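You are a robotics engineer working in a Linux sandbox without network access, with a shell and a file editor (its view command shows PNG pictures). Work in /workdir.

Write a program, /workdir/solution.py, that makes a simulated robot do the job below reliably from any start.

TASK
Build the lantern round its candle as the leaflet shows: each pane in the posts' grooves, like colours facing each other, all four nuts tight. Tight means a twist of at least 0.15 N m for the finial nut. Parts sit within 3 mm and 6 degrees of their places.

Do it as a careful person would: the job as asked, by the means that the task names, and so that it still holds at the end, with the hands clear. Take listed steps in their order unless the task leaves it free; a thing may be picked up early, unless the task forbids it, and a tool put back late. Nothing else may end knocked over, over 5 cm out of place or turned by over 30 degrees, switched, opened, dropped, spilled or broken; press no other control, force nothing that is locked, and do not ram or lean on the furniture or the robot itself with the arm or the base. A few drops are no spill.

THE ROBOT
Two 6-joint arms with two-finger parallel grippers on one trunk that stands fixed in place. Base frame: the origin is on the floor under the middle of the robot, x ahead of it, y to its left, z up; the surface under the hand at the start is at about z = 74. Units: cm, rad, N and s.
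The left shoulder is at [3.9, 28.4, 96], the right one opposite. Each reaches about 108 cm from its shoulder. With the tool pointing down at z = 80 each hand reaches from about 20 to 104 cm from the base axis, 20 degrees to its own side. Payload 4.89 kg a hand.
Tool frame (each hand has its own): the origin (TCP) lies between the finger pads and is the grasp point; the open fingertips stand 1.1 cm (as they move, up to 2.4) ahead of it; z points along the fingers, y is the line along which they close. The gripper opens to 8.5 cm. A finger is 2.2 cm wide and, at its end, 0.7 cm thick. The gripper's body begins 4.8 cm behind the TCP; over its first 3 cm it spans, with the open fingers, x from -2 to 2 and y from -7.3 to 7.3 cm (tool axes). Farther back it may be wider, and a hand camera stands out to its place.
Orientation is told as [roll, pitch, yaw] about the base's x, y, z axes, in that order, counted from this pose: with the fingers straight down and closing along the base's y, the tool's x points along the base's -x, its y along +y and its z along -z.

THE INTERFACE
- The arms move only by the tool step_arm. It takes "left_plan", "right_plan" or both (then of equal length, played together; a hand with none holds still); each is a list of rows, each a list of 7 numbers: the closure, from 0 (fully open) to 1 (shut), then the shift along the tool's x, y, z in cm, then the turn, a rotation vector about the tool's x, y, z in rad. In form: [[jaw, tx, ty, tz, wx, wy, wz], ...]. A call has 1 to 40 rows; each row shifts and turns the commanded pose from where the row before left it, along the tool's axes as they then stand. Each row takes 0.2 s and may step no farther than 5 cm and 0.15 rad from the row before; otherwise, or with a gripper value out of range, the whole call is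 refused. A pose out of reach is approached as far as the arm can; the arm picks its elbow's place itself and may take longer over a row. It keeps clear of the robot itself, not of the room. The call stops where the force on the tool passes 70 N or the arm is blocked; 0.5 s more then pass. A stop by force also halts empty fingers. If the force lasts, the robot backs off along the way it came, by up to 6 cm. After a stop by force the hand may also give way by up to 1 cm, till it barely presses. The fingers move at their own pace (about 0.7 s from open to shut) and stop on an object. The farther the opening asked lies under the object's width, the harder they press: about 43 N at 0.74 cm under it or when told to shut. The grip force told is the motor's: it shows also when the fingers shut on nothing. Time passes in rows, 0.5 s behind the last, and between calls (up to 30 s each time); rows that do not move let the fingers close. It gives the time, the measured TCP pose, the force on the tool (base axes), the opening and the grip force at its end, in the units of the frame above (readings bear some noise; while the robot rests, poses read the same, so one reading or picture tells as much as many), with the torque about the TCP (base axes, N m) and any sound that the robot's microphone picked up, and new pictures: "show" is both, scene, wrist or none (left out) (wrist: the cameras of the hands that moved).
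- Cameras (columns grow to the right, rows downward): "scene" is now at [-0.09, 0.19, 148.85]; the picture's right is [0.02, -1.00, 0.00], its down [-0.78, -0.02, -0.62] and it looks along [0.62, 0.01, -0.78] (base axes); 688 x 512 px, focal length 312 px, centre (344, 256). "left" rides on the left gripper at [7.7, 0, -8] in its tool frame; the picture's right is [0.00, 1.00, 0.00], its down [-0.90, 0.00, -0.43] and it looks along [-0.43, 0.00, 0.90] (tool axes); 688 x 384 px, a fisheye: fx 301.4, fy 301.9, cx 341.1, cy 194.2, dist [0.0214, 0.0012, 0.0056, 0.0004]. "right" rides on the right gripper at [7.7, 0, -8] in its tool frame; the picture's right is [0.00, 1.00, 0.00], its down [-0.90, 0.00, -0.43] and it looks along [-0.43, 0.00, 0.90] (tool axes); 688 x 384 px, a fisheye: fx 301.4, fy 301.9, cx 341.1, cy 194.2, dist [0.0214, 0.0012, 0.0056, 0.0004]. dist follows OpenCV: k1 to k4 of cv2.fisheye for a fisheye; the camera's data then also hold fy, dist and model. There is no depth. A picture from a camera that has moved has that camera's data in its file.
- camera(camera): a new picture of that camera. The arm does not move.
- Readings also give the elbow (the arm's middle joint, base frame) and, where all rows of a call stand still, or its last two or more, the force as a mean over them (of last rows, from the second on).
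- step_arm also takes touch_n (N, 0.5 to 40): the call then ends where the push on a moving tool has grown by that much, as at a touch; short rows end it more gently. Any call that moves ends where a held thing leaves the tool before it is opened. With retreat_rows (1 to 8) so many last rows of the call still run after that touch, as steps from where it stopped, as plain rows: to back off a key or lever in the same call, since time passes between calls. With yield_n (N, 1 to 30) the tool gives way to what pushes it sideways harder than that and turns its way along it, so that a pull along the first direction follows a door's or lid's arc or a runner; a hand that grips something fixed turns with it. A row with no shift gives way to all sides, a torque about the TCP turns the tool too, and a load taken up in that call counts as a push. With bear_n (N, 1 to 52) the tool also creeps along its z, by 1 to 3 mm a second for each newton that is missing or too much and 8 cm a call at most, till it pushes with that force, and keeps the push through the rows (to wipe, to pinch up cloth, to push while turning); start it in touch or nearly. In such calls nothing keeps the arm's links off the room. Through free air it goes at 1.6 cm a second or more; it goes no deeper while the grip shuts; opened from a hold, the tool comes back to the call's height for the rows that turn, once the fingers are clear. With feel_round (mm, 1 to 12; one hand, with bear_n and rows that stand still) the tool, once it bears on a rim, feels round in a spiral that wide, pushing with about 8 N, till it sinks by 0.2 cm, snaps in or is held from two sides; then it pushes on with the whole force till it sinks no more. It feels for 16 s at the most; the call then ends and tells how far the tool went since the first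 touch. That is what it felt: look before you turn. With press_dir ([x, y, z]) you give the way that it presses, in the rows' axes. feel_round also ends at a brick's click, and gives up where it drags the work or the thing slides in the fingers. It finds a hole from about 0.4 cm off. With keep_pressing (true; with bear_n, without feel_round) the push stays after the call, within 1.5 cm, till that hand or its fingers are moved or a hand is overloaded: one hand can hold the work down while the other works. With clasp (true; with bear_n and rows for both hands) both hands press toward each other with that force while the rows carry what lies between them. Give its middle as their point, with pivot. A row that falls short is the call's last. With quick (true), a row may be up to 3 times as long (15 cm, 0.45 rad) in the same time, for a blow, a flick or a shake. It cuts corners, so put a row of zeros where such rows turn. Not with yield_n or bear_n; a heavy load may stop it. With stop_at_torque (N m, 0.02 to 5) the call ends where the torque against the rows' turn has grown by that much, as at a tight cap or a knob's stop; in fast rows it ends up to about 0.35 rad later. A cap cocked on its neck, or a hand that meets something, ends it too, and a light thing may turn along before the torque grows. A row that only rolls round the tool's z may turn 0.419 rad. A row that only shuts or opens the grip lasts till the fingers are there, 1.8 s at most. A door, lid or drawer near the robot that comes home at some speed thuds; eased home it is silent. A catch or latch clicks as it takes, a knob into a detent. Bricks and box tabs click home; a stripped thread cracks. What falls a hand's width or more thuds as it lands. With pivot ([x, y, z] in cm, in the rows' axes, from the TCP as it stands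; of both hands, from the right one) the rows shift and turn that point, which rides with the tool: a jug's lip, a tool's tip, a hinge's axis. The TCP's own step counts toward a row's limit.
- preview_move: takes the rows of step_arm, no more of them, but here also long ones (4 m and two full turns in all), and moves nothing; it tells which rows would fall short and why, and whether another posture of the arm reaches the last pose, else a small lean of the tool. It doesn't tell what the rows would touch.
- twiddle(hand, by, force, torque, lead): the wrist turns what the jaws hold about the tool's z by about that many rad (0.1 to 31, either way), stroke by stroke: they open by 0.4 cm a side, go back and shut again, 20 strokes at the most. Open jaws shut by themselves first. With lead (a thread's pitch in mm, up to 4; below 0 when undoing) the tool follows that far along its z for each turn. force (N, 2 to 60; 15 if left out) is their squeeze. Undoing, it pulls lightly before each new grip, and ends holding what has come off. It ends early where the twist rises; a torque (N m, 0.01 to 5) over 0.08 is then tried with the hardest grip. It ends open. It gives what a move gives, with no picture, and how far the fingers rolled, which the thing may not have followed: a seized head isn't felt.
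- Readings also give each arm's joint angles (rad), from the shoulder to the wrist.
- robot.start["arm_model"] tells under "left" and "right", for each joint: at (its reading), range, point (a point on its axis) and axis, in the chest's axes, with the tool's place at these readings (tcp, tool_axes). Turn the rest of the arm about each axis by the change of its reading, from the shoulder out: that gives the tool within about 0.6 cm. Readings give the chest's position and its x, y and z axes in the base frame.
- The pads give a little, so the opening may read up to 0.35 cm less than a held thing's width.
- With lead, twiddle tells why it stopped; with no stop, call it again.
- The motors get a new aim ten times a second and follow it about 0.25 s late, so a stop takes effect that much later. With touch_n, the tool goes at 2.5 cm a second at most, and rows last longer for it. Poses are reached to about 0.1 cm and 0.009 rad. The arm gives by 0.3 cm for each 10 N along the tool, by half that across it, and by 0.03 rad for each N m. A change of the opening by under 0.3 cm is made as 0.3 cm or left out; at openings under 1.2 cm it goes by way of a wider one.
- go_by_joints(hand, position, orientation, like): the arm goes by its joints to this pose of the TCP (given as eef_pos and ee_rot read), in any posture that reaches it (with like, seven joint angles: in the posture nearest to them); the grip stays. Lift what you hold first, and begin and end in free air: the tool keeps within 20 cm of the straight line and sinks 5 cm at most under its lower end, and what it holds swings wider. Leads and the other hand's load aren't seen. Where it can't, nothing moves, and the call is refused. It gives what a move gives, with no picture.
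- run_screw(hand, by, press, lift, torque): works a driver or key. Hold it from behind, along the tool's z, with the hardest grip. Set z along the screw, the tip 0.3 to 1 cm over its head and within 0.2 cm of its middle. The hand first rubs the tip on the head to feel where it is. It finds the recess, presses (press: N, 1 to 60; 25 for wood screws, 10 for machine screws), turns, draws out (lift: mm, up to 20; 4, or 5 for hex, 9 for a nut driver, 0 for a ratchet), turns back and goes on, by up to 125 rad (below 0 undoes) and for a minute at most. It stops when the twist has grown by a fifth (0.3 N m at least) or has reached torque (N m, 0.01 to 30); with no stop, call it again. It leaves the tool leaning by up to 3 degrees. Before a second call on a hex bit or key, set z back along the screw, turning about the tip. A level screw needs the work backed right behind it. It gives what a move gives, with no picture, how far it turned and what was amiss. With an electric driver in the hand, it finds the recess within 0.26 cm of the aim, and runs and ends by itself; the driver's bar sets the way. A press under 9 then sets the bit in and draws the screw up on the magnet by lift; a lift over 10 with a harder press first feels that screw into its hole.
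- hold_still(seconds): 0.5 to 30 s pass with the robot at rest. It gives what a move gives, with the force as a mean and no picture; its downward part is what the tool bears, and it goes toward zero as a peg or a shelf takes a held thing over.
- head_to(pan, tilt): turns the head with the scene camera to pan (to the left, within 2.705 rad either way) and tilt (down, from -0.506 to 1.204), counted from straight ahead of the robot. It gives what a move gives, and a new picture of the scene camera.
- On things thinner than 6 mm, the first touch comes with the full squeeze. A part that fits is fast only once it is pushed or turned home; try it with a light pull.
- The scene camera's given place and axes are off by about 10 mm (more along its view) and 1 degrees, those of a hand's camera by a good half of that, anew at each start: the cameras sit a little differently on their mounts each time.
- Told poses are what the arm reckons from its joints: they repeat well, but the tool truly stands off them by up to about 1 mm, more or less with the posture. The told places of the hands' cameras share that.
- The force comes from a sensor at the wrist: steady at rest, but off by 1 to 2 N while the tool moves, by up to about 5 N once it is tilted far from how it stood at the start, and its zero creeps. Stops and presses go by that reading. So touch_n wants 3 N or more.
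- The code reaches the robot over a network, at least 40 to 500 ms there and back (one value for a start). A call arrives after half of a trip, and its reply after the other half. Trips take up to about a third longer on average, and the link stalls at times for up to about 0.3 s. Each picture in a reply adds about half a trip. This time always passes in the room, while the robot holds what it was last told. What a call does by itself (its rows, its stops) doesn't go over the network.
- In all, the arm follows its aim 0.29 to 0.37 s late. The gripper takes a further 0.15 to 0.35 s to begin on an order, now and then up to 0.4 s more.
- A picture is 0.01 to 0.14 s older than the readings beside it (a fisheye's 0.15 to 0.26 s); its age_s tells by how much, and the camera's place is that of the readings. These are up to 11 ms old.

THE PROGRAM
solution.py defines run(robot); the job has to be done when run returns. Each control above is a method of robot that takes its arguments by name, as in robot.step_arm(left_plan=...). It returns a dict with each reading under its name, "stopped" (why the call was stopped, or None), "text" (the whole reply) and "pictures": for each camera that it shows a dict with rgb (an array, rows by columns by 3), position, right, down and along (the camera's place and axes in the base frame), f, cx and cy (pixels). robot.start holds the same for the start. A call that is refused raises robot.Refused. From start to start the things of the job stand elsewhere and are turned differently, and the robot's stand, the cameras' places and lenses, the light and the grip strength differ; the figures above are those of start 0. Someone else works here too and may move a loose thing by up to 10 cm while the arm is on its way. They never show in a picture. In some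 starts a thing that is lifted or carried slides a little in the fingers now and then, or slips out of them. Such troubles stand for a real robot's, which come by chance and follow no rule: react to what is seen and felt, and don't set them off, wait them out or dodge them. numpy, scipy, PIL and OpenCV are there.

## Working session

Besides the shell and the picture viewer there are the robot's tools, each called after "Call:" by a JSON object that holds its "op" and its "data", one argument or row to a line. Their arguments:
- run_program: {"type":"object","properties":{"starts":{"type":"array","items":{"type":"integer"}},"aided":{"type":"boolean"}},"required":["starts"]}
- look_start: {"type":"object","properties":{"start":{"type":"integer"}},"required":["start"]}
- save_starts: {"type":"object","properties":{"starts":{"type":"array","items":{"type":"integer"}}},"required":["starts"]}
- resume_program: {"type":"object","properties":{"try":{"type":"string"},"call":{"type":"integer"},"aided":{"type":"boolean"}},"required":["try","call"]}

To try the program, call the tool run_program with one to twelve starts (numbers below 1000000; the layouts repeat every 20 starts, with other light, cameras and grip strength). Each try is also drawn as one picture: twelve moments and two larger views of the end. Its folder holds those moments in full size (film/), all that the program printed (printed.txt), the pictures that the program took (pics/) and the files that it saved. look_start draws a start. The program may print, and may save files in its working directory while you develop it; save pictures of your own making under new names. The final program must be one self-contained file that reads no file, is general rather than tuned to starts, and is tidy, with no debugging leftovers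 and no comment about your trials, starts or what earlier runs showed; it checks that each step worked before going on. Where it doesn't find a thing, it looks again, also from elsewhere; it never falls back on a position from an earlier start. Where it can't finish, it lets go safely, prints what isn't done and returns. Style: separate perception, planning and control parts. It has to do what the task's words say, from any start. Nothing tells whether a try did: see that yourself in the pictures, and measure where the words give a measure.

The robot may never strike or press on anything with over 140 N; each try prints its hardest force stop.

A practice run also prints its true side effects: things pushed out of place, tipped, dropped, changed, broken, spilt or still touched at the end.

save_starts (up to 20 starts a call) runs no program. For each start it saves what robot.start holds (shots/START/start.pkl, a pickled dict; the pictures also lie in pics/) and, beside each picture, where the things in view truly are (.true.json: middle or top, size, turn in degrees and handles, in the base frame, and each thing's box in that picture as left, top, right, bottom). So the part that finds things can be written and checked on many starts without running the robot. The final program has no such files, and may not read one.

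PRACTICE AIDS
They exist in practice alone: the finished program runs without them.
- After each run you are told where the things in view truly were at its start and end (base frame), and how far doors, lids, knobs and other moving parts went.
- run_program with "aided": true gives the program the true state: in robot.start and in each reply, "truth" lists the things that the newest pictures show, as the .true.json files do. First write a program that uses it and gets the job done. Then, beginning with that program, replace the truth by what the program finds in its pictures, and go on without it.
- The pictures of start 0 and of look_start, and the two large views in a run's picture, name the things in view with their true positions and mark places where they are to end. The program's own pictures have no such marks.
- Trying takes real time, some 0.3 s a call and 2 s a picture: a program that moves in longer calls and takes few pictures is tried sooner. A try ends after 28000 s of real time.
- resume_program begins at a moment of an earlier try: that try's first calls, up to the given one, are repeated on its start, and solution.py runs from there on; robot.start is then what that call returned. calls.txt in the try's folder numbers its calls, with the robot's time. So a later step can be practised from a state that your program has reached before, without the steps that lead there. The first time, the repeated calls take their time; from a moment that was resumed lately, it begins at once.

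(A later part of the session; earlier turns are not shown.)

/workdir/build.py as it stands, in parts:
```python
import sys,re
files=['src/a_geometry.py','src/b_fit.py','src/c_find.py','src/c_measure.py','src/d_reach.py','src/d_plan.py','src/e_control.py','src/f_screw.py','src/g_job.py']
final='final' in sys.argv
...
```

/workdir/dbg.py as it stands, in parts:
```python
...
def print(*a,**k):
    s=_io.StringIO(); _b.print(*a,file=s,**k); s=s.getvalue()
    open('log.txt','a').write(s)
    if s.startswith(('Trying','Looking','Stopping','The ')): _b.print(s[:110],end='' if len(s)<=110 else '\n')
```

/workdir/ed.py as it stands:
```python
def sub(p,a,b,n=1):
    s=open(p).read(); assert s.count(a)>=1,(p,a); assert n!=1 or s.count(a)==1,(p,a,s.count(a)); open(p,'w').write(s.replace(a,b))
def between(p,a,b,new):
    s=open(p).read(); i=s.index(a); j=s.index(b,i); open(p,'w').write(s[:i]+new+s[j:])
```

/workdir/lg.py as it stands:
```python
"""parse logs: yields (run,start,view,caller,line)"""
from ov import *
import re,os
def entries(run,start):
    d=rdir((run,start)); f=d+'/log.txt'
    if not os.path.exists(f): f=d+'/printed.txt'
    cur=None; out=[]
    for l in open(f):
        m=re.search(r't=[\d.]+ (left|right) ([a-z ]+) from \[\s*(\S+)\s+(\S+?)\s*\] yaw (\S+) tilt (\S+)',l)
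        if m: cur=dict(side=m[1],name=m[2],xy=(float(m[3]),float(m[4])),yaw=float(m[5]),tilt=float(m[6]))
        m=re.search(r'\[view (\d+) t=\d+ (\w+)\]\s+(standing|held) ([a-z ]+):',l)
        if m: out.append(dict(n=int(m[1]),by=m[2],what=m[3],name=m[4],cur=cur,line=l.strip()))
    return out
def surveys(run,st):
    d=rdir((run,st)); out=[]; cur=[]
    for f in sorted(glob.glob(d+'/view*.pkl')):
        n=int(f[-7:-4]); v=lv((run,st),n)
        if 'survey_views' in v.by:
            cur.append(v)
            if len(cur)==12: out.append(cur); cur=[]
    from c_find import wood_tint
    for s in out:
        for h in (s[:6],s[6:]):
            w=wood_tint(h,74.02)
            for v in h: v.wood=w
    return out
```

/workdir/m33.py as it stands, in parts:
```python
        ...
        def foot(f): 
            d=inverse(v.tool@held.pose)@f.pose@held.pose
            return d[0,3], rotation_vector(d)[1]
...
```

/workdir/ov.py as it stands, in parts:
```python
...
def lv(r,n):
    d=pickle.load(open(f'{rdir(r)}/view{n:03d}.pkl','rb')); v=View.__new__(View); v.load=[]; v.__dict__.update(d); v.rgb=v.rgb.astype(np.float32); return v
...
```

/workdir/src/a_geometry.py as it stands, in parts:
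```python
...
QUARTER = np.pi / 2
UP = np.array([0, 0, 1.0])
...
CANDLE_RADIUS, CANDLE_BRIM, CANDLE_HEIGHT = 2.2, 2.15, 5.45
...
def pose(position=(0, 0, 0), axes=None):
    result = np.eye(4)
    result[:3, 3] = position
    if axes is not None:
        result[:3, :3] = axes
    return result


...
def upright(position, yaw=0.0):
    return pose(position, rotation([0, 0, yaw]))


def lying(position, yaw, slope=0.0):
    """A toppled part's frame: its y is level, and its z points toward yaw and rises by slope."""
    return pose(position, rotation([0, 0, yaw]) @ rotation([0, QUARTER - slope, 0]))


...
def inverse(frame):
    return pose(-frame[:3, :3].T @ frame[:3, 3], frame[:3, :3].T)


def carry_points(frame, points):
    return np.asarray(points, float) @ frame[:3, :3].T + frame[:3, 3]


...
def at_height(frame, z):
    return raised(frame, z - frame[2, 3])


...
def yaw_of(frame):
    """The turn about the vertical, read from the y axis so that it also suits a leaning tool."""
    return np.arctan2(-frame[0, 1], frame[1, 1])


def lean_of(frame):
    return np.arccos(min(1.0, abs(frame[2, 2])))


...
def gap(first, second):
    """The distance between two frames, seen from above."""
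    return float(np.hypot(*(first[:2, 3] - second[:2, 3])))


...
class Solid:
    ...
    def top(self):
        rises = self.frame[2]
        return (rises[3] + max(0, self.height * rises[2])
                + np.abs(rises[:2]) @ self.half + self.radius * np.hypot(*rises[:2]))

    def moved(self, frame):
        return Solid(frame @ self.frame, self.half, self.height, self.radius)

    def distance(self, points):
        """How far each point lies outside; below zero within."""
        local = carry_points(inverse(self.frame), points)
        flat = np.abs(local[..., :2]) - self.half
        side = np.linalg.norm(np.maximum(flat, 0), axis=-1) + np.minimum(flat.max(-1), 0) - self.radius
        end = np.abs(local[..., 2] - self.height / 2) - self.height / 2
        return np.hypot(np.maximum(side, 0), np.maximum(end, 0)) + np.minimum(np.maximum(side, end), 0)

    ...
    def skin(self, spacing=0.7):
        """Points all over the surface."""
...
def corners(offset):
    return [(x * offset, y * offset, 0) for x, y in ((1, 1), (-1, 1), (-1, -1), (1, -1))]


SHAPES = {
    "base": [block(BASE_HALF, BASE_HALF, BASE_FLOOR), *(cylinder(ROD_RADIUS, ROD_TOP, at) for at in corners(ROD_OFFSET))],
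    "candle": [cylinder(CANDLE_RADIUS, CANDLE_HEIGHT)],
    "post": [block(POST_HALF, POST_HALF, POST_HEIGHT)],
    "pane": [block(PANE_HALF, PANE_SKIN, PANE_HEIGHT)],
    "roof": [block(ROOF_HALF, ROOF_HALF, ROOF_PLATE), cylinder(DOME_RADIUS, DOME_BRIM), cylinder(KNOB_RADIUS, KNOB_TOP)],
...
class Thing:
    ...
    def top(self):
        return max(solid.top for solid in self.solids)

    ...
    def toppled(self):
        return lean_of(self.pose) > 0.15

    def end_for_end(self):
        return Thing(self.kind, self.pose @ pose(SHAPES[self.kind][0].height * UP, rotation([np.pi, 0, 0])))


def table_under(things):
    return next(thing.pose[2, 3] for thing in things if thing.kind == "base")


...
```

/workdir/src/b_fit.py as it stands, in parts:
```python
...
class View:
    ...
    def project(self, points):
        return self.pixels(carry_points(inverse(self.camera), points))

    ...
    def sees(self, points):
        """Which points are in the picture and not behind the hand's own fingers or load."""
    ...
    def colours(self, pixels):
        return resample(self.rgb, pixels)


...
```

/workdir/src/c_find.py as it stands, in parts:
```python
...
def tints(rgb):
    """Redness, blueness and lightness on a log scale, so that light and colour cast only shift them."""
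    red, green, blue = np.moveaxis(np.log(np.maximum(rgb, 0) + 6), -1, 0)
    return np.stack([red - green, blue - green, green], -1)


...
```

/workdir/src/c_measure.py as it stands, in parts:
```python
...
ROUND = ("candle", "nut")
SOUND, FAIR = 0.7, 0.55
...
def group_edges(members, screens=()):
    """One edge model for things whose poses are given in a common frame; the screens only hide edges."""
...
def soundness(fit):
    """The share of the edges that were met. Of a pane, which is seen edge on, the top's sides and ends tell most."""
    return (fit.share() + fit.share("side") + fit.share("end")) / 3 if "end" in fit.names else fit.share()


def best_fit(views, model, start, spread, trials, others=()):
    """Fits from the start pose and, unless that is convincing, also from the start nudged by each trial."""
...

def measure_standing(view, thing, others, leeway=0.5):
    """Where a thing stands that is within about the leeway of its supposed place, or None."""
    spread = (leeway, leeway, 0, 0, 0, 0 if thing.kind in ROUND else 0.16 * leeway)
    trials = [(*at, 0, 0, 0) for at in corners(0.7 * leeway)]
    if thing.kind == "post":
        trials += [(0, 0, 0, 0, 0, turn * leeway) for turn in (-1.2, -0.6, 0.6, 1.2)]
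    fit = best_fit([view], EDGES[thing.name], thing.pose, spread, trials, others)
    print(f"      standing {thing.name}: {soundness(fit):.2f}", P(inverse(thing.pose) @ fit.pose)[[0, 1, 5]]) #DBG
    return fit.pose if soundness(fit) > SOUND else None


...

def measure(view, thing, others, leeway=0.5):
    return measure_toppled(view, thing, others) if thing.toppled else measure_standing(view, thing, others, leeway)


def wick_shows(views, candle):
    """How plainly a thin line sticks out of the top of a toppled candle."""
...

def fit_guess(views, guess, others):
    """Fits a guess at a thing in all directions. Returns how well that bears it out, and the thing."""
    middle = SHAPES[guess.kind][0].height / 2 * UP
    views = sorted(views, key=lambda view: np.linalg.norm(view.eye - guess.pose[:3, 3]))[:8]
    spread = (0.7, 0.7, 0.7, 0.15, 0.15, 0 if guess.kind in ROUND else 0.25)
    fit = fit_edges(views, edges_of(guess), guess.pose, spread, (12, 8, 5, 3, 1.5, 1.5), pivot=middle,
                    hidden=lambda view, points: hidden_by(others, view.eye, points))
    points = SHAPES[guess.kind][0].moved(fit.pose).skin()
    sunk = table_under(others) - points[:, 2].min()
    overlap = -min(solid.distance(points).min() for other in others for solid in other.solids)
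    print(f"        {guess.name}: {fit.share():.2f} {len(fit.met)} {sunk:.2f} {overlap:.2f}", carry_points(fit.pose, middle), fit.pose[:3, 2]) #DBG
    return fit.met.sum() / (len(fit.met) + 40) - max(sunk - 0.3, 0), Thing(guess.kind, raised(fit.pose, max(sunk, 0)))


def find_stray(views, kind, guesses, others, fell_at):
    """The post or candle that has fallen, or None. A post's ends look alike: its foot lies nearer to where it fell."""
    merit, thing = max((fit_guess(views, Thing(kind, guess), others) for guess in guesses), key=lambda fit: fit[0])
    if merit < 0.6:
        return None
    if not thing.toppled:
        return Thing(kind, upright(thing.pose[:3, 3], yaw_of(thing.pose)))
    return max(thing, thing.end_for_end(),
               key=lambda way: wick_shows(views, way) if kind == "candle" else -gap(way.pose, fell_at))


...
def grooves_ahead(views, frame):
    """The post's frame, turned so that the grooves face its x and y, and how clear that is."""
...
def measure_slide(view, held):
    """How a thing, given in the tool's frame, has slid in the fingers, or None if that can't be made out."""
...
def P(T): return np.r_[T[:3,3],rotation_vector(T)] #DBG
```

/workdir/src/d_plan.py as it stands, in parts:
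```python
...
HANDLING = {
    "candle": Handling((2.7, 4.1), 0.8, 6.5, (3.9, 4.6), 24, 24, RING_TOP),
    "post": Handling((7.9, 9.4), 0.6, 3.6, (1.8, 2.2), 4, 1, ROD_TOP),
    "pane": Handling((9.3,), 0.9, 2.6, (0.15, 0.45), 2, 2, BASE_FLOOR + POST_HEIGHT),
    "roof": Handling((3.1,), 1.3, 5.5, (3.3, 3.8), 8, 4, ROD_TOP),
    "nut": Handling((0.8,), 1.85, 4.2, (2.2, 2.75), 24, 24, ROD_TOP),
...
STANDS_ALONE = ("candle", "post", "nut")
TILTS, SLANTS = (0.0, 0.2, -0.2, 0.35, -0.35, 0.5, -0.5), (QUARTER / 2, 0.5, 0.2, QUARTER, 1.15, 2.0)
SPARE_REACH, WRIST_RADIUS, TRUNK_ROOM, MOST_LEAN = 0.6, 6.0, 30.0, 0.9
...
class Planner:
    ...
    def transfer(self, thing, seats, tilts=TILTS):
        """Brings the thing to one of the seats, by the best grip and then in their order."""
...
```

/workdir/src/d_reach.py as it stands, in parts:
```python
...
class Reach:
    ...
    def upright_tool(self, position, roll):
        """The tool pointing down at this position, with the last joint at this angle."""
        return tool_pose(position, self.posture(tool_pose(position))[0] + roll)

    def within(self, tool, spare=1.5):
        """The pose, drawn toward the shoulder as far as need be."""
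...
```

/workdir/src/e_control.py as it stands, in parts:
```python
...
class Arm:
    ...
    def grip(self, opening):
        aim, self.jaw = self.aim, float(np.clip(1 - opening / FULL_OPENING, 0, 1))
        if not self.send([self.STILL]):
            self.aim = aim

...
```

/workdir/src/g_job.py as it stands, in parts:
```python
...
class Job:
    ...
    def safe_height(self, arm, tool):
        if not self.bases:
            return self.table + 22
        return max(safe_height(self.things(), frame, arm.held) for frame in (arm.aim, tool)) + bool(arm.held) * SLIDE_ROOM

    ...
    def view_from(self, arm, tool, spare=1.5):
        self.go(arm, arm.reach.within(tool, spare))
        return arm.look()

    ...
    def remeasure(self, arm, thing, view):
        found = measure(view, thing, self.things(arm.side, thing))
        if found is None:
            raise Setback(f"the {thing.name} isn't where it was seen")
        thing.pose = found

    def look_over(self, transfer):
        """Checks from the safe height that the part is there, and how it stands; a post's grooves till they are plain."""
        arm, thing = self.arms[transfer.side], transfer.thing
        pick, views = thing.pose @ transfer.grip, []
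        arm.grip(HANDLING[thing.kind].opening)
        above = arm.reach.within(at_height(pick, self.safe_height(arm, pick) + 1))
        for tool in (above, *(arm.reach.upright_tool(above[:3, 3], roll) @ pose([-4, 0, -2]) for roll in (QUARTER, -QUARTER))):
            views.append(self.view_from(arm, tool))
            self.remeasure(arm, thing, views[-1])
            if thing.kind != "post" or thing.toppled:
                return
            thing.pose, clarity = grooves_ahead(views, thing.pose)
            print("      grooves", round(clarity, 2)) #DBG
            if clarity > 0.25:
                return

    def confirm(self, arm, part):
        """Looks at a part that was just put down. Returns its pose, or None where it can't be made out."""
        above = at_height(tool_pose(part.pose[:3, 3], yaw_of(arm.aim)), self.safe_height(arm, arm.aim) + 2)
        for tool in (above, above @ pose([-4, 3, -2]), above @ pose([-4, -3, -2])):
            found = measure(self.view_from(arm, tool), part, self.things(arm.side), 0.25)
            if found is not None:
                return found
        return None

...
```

View /workdir/v/a.png

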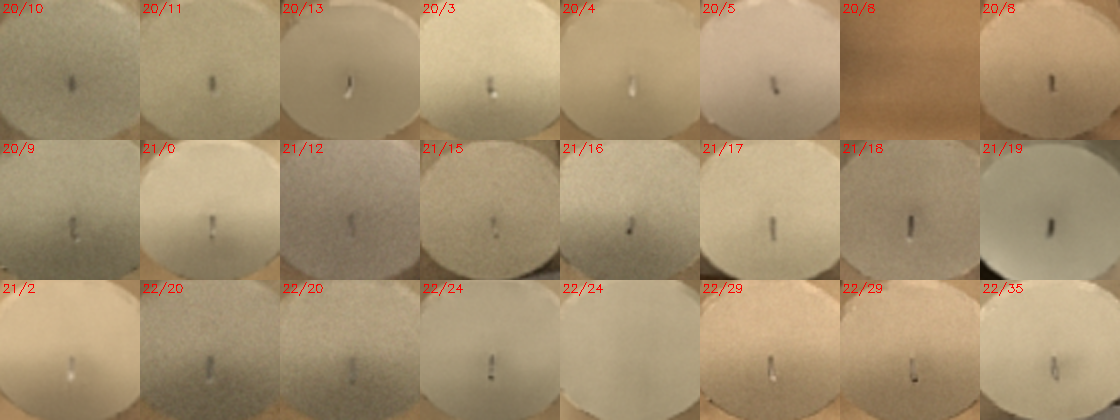

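```bash
cd /workdir; python3 - <<'E'
from ed import *
p='src/a_geometry.py'
sub(p,"        return lean_of(self.pose) > 0.15\n","        return self.pose[2, 2] < np.cos(0.15)\n")
p='src/c_measure.py'
between(p,'def measure_standing(','def fit_guess(','''def measure_resting(view, thing, others, leeway=0.5):
    """Where a thing stands or lies that is within about the leeway of its supposed place, or None."""
    frame = upright(thing.pose[:3, 3], yaw_of(thing.pose))
    member = Thing(thing.kind, inverse(frame) @ thing.pose, thing.colour)
    spread = (leeway, leeway, 0, 0, 0, 0 if thing.kind in ROUND and lean_of(thing.pose) < 0.15 else 0.16 * leeway)
    trials = [(*at, 0, 0, 0) for at in corners(0.7 * leeway)]
    if thing.kind == "post" and not thing.toppled:
        trials += [(0, 0, 0, 0, 0, turn * leeway) for turn in (-1.2, -0.6, 0.6, 1.2)]
    fit = best_fit([view], group_edges([member]), frame, spread, trials, others)
    print(f"      {'toppled' if thing.toppled else 'standing'} {thing.name}: {soundness(fit):.2f}", P(inverse(frame) @ fit.pose)[[0, 1, 5]]) #DBG
    return fit.pose @ member.pose if soundness(fit) > SOUND else None


def wick_on_top(view, candle):
    """Whether a speck shows in the middle of a standing candle's top."""
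    x, y = np.meshgrid(*[np.linspace(-1.2, 1.2, 49)] * 2)
    disc = carry_points(candle.pose, np.stack([x, y, np.full_like(x, CANDLE_HEIGHT + 0.2)], -1))
    light = tints(view.colours(view.project(disc)))[..., 2]
    specks = np.abs(cv2.GaussianBlur(light, (0, 0), 1) - cv2.GaussianBlur(light, (0, 0), 4))
    print("      speck", round(specks[np.hypot(x, y) < 0.6].max() / specks[np.hypot(x, y) > 0.7].mean(), 1)) #DBG
    return specks[np.hypot(x, y) < 0.6].max() > 6 * specks[np.hypot(x, y) > 0.7].mean()


def wick_ahead(views, candle):
    """A lying candle's pose, turned end for end if the wick sticks out more plainly at its foot."""
    def plainness(frame):
        stub = carry_points(frame, np.outer(CANDLE_HEIGHT + np.linspace(0.3, 0.7, 5), UP))
        across = stub + np.linspace(-0.55, 0.55, 23)[:, None, None] * np.cross(frame[:3, 2], UP)
        total = 0.0
        for view in views:
            light = tints(view.colours(view.project(across)))[..., 2]
            left, middle, right = light[:-12], light[6:-6], light[12:]
            total += (np.abs(2 * middle - left - right) - np.abs(left - right)).mean(1).max() * view.sees(stub).all()
        print("      wick", round(total, 2), end="") #DBG
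        return total

    return max(candle.pose, candle.end_for_end().pose, key=plainness)


''')
sub(p,'''    return max(thing, thing.end_for_end(),
               key=lambda way: wick_shows(views, way) if kind == "candle" else -gap(way.pose, fell_at))
''','''    return min(thing, thing.end_for_end(), key=lambda way: gap(way.pose, fell_at))
''')
sub(p,'''    """The post or candle that has fallen, or None. A post's ends look alike: its foot lies nearer to where it fell."""''','''    """The post or candle that has fallen, or None. The end that lies nearer to where it fell is taken for its foot."""''')
sub(p,'''    overlap = -min(solid.distance(points).min() for other in others for solid in other.solids)
''','')
sub(p," {overlap:.2f}","")
sub(p,'''    points = SHAPES[guess.kind][0].moved(fit.pose).skin()
    sunk = table_under(others) - points[:, 2].min()
''','''    sunk = table_under(others) - SHAPES[guess.kind][0].moved(fit.pose).skin()[:, 2].min()
''')
sub('src/d_plan.py',"(QUARTER / 2, 0.5, 0.2, QUARTER, 1.15, 2.0)","(QUARTER / 2, 0.5, 0.2, QUARTER, 1.15, 2.0, 1.5 * QUARTER)")
p='src/g_job.py'
sub(p,"measure(view, thing,","measure_resting(view, thing,")
sub(p,"measure(self.view_from","measure_resting(self.view_from")
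between(p,'    def look_over(','    def confirm(','''    def views_of(self, transfer):
        """Measures the part from the safe height, from up to three sides. Yields the views so far."""
        arm, thing = self.arms[transfer.side], transfer.thing
        pick, views = thing.pose @ transfer.grip, []
        arm.grip(HANDLING[thing.kind].opening)
        above = arm.reach.within(at_height(pick, self.safe_height(arm, pick) + 1))
        for tool in (above, *(arm.reach.upright_tool(above[:3, 3], roll) @ pose([-4, 0, -2]) for roll in (QUARTER, -QUARTER))):
            views.append(self.view_from(arm, tool))
            self.remeasure(arm, thing, views[-1])
            yield views

    def look_over(self, transfer):
        """Checks that the part is there, and finds out where a candle has its wick and a standing post its grooves."""
        thing, looks = transfer.thing, self.views_of(transfer)
        if thing.kind == "candle" and lean_of(thing.pose) > 1:
            thing.pose = wick_ahead(list(looks)[-1], thing)
        elif thing.kind == "candle" and not thing.toppled:
            if not any(wick_on_top(views[-1], thing) for views in looks):
                thing.pose = thing.end_for_end().pose
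        elif thing.kind == "post" and not thing.toppled:
            for views in looks:
                thing.pose, clarity = grooves_ahead(views, thing.pose)
                print("      grooves", round(clarity, 2)) #DBG
                if clarity > 0.25:
                    break
        else:
            next(looks)

''')
E
cat > m55.py <<'E'
from lg import *
from c_measure import *
import c_measure
B=Thing('base',upright([66,2.5,74.04]))
c=Thing('candle',lying([65.22,-20.85,76.24],np.arctan2(-.54,.84))@pose(-CANDLE_HEIGHT/2*UP))
for n in (50,51):
    v=lv((22,24),n); c.pose=measure_resting(v,c,[B]); wick_ahead([v],c); print()
for r,ns in (((22,24),(52,56,57)),((22,20),(40,41,42)),((22,29),(40,41)),((22,35),(26,27)),((21,12),(26,)),((21,16),(26,)),((20,3),(26,))):
  for n in ns:
    v=lv(r,n)
    if not v.held: continue
    h=Thing(*v.held); print(r,n,round(h.pose[2,3],2))
    for m in (candle_edges,toppled_candle_edges):
        c_measure.edges_of=lambda t:m
        measure_slide(v,h)
E
python3 m55.py
```

```text
      toppled candle: 0.84 [-0.009  0.114 -0.03 ]
      wick 0.24      wick 0.0
      toppled candle: 0.85 [-0.075 -0.097  0.01 ]
      wick -0.01      wick -0.04
(22, 24) 52 3.34
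      held candle: 0.59 [ 0.016  0.017 -0.008]
      held candle: 0.87 [ 0.171  0.056 -0.133]
(22, 24) 56 3.47
      held candle: 0.84 [-0.031  0.071 -1.109]
      held candle: 0.91 [-0.137  0.074 -0.921]
(22, 24) 57 4.58
      held candle: 0.84 [-0.031  0.07   0.   ]
      held candle: 0.90 [-0.137  0.073  0.188]
(22, 20) 40 3.53
      held candle: 0.76 [ 0.018  0.032 -0.811]
      held candle: 0.84 [-0.159  0.049 -0.929]
(22, 20) 41 4.34
      held candle: 0.69 [-0.011  0.033 -2.21 ]
      held candle: 0.83 [-0.144  0.051 -0.141]
(22, 20) 42 6.55
      held candle: 0.62 [-0.008  0.035  0.008]
      held candle: 0.62 [-0.009  0.026 -3.716]
(22, 29) 40 3.52
      held candle: 0.75 [-0.011  0.029 -0.419]
      held candle: 0.90 [-0.131  0.037 -0.26 ]
(22, 29) 41 3.94
      held candle: 0.86 [-0.01   0.029 -0.002]
      held candle: 0.93 [-0.127  0.035  0.154]
(22, 35) 26 3.5
      held candle: 0.81 [ 0.022  0.006 -3.233]
      held candle: 0.99 [-0.072  0.037 -3.004]
(22, 35) 27 6.73
      held candle: 0.83 [ 0.025  0.005 -0.006]
      held candle: 0.98 [-0.075  0.033  0.232]
(21, 12) 26 4.85
      held candle: 0.70 [-0.071  0.017  0.093]
      held candle: 0.78 [-0.136 -0.037  0.191]
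(21, 16) 26 4.84
      held candle: 0.75 [-0.016  0.048  0.02 ]
      held candle: 0.94 [-0.14  0.05  0.24]
(20, 3) 26 4.89
      held candle: 0.81 [-0.058  0.086  0.077]
      held candle: 0.97 [-0.187  0.095  0.269]
```

```bash
cd /workdir && ls && wc -l src/* && cat build.py && cat t_drop.py
```

```text
build.py
cal1.py
cal2.py
cal4.pkl
cal4b.pkl
col.py
dat.py
dbg.py
ed.py
exp1.py
exp10.py
exp11.py
exp12.py
exp13.py
exp2.py
exp3.py
exp4.py
exp5.py
exp6.py
exp7.py
exp8.py
exp9.py
exphead.py
explib.py
lg.py
m1.py
m10.py
m11.py
m12.py
m13.py
m14.py
m15.py
m16.py
m17.py
m18.py
m19.py
m2.py
m20.py
m21.py
m22.py
m23.py
m24.py
m25.py
m26.py
m27.py
m28.py
m29.py
m3.py
m30.py
m31.py
m32.py
m33.py
m34.py
m35.py
m36.py
m37.py
m38.py
m39.py
m4.py
m40.py
m41.py
m42.py
m43.py
m44.py
m45.py
m46.py
m47.py
m48.py
m49.py
m5.py
m50.py
m51.py
m52.py
m53.py
m54.py
m55.py
m6.py
m7.py
m8.py
m8x.py
m9.py
mount4.pkl
old
ov.py
pc.py
pics
runs
scenes.pkl
shots
sl.sh
solution.py
src
start0
t.out
t.py
t1.py
t2.py
t_drop.py
t_twist.py
tmp.pkl
truthtab.py
v
vw.py
  249 src/a_geometry.py
  308 src/b_fit.py
  297 src/c_find.py
  178 src/c_measure.py
  206 src/d_plan.py
   75 src/d_reach.py
  129 src/e_control.py
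   77 src/f_screw.py
  495 src/g_job.py
 2014 total
import sys,re
files=['src/a_geometry.py','src/b_fit.py','src/c_find.py','src/c_measure.py','src/d_reach.py','src/d_plan.py','src/e_control.py','src/f_screw.py','src/g_job.py']
final='final' in sys.argv
if not final: files+=['dbg.py']+sys.argv[1:]
out=[]
for f in files:
    s=open(f).read()
    s=re.sub(r'^from [a-z]_\w+ import \*\n','',s,flags=re.M)
    if final: s=re.sub(r'^.*#DBG\n?','',s,flags=re.M)
    out.append(s.strip('\n'))
open('/workdir/solution.py','w').write('\n\n\n'.join(out)+'\n')
# practice hook: lets parts fall or sit shallow on purpose
DROP={'candle':[1],'post':[1,4]}; SHALLOW={'candle':[2,3,4,5],'post':[3,6,7,8]}; END='amber pane'
_rng=[None]; _picks=Counter()
_take=Job.take
def _take2(self,arm,thing,grip):
    if _rng[0] is None: _rng[0]=np.random.default_rng(int(abs(arm.robot.start['left_eef_pos'][0])*100+abs(arm.robot.start['right_eef_pos'][1])*1e4))
    r=_rng[0]; d=0
    if not thing.toppled:
        _picks[thing.kind]+=1
        if _picks[thing.kind] in SHALLOW.get(thing.kind,()): d=r.choice([0.5,1.2,2.3,3.0]); print('SHALLOW',d)
    _take(self,arm,thing,raised(grip,d))
    arm.held.pose=pose(d*inverse(grip)[:3,2])@arm.held.pose
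    if not thing.toppled and _picks[thing.kind] in DROP.get(thing.kind,()): arm._drop=r.integers(6,22); print('DROP at row',arm._drop)
Job.take=_take2
_send=Arm.send
def _send2(self,rows,**o):
    n=getattr(self,'_drop',None)
    if n is None or not self.held: return _send(self,rows,**o)
    if n>=len(rows): self._drop-=len(rows); return _send(self,rows,**o)
    self._drop=None; j=1-(self.opening+1.0)/8.5
    plan=[[1.0 if k<n else j,*map(float,row)] for k,row in enumerate(rows[:n+5])]
    self.reading=self.robot.step_arm(**{self.side+'_plan':plan}); print('DROPPED at',self.pose[:3,3])
    self.aim=self.pose
    return _send(self,[self.STILL])
Arm.send=_send2
_fill=Job.fill
def _fill2(self,name):
    if name==END: raise robot_Refused[0]('test over')
    return _fill(self,name)
Job.fill=_fill2
robot_Refused=[None]; _run=run
def run(robot):
    robot_Refused[0]=robot.Refused; _run(robot)
```

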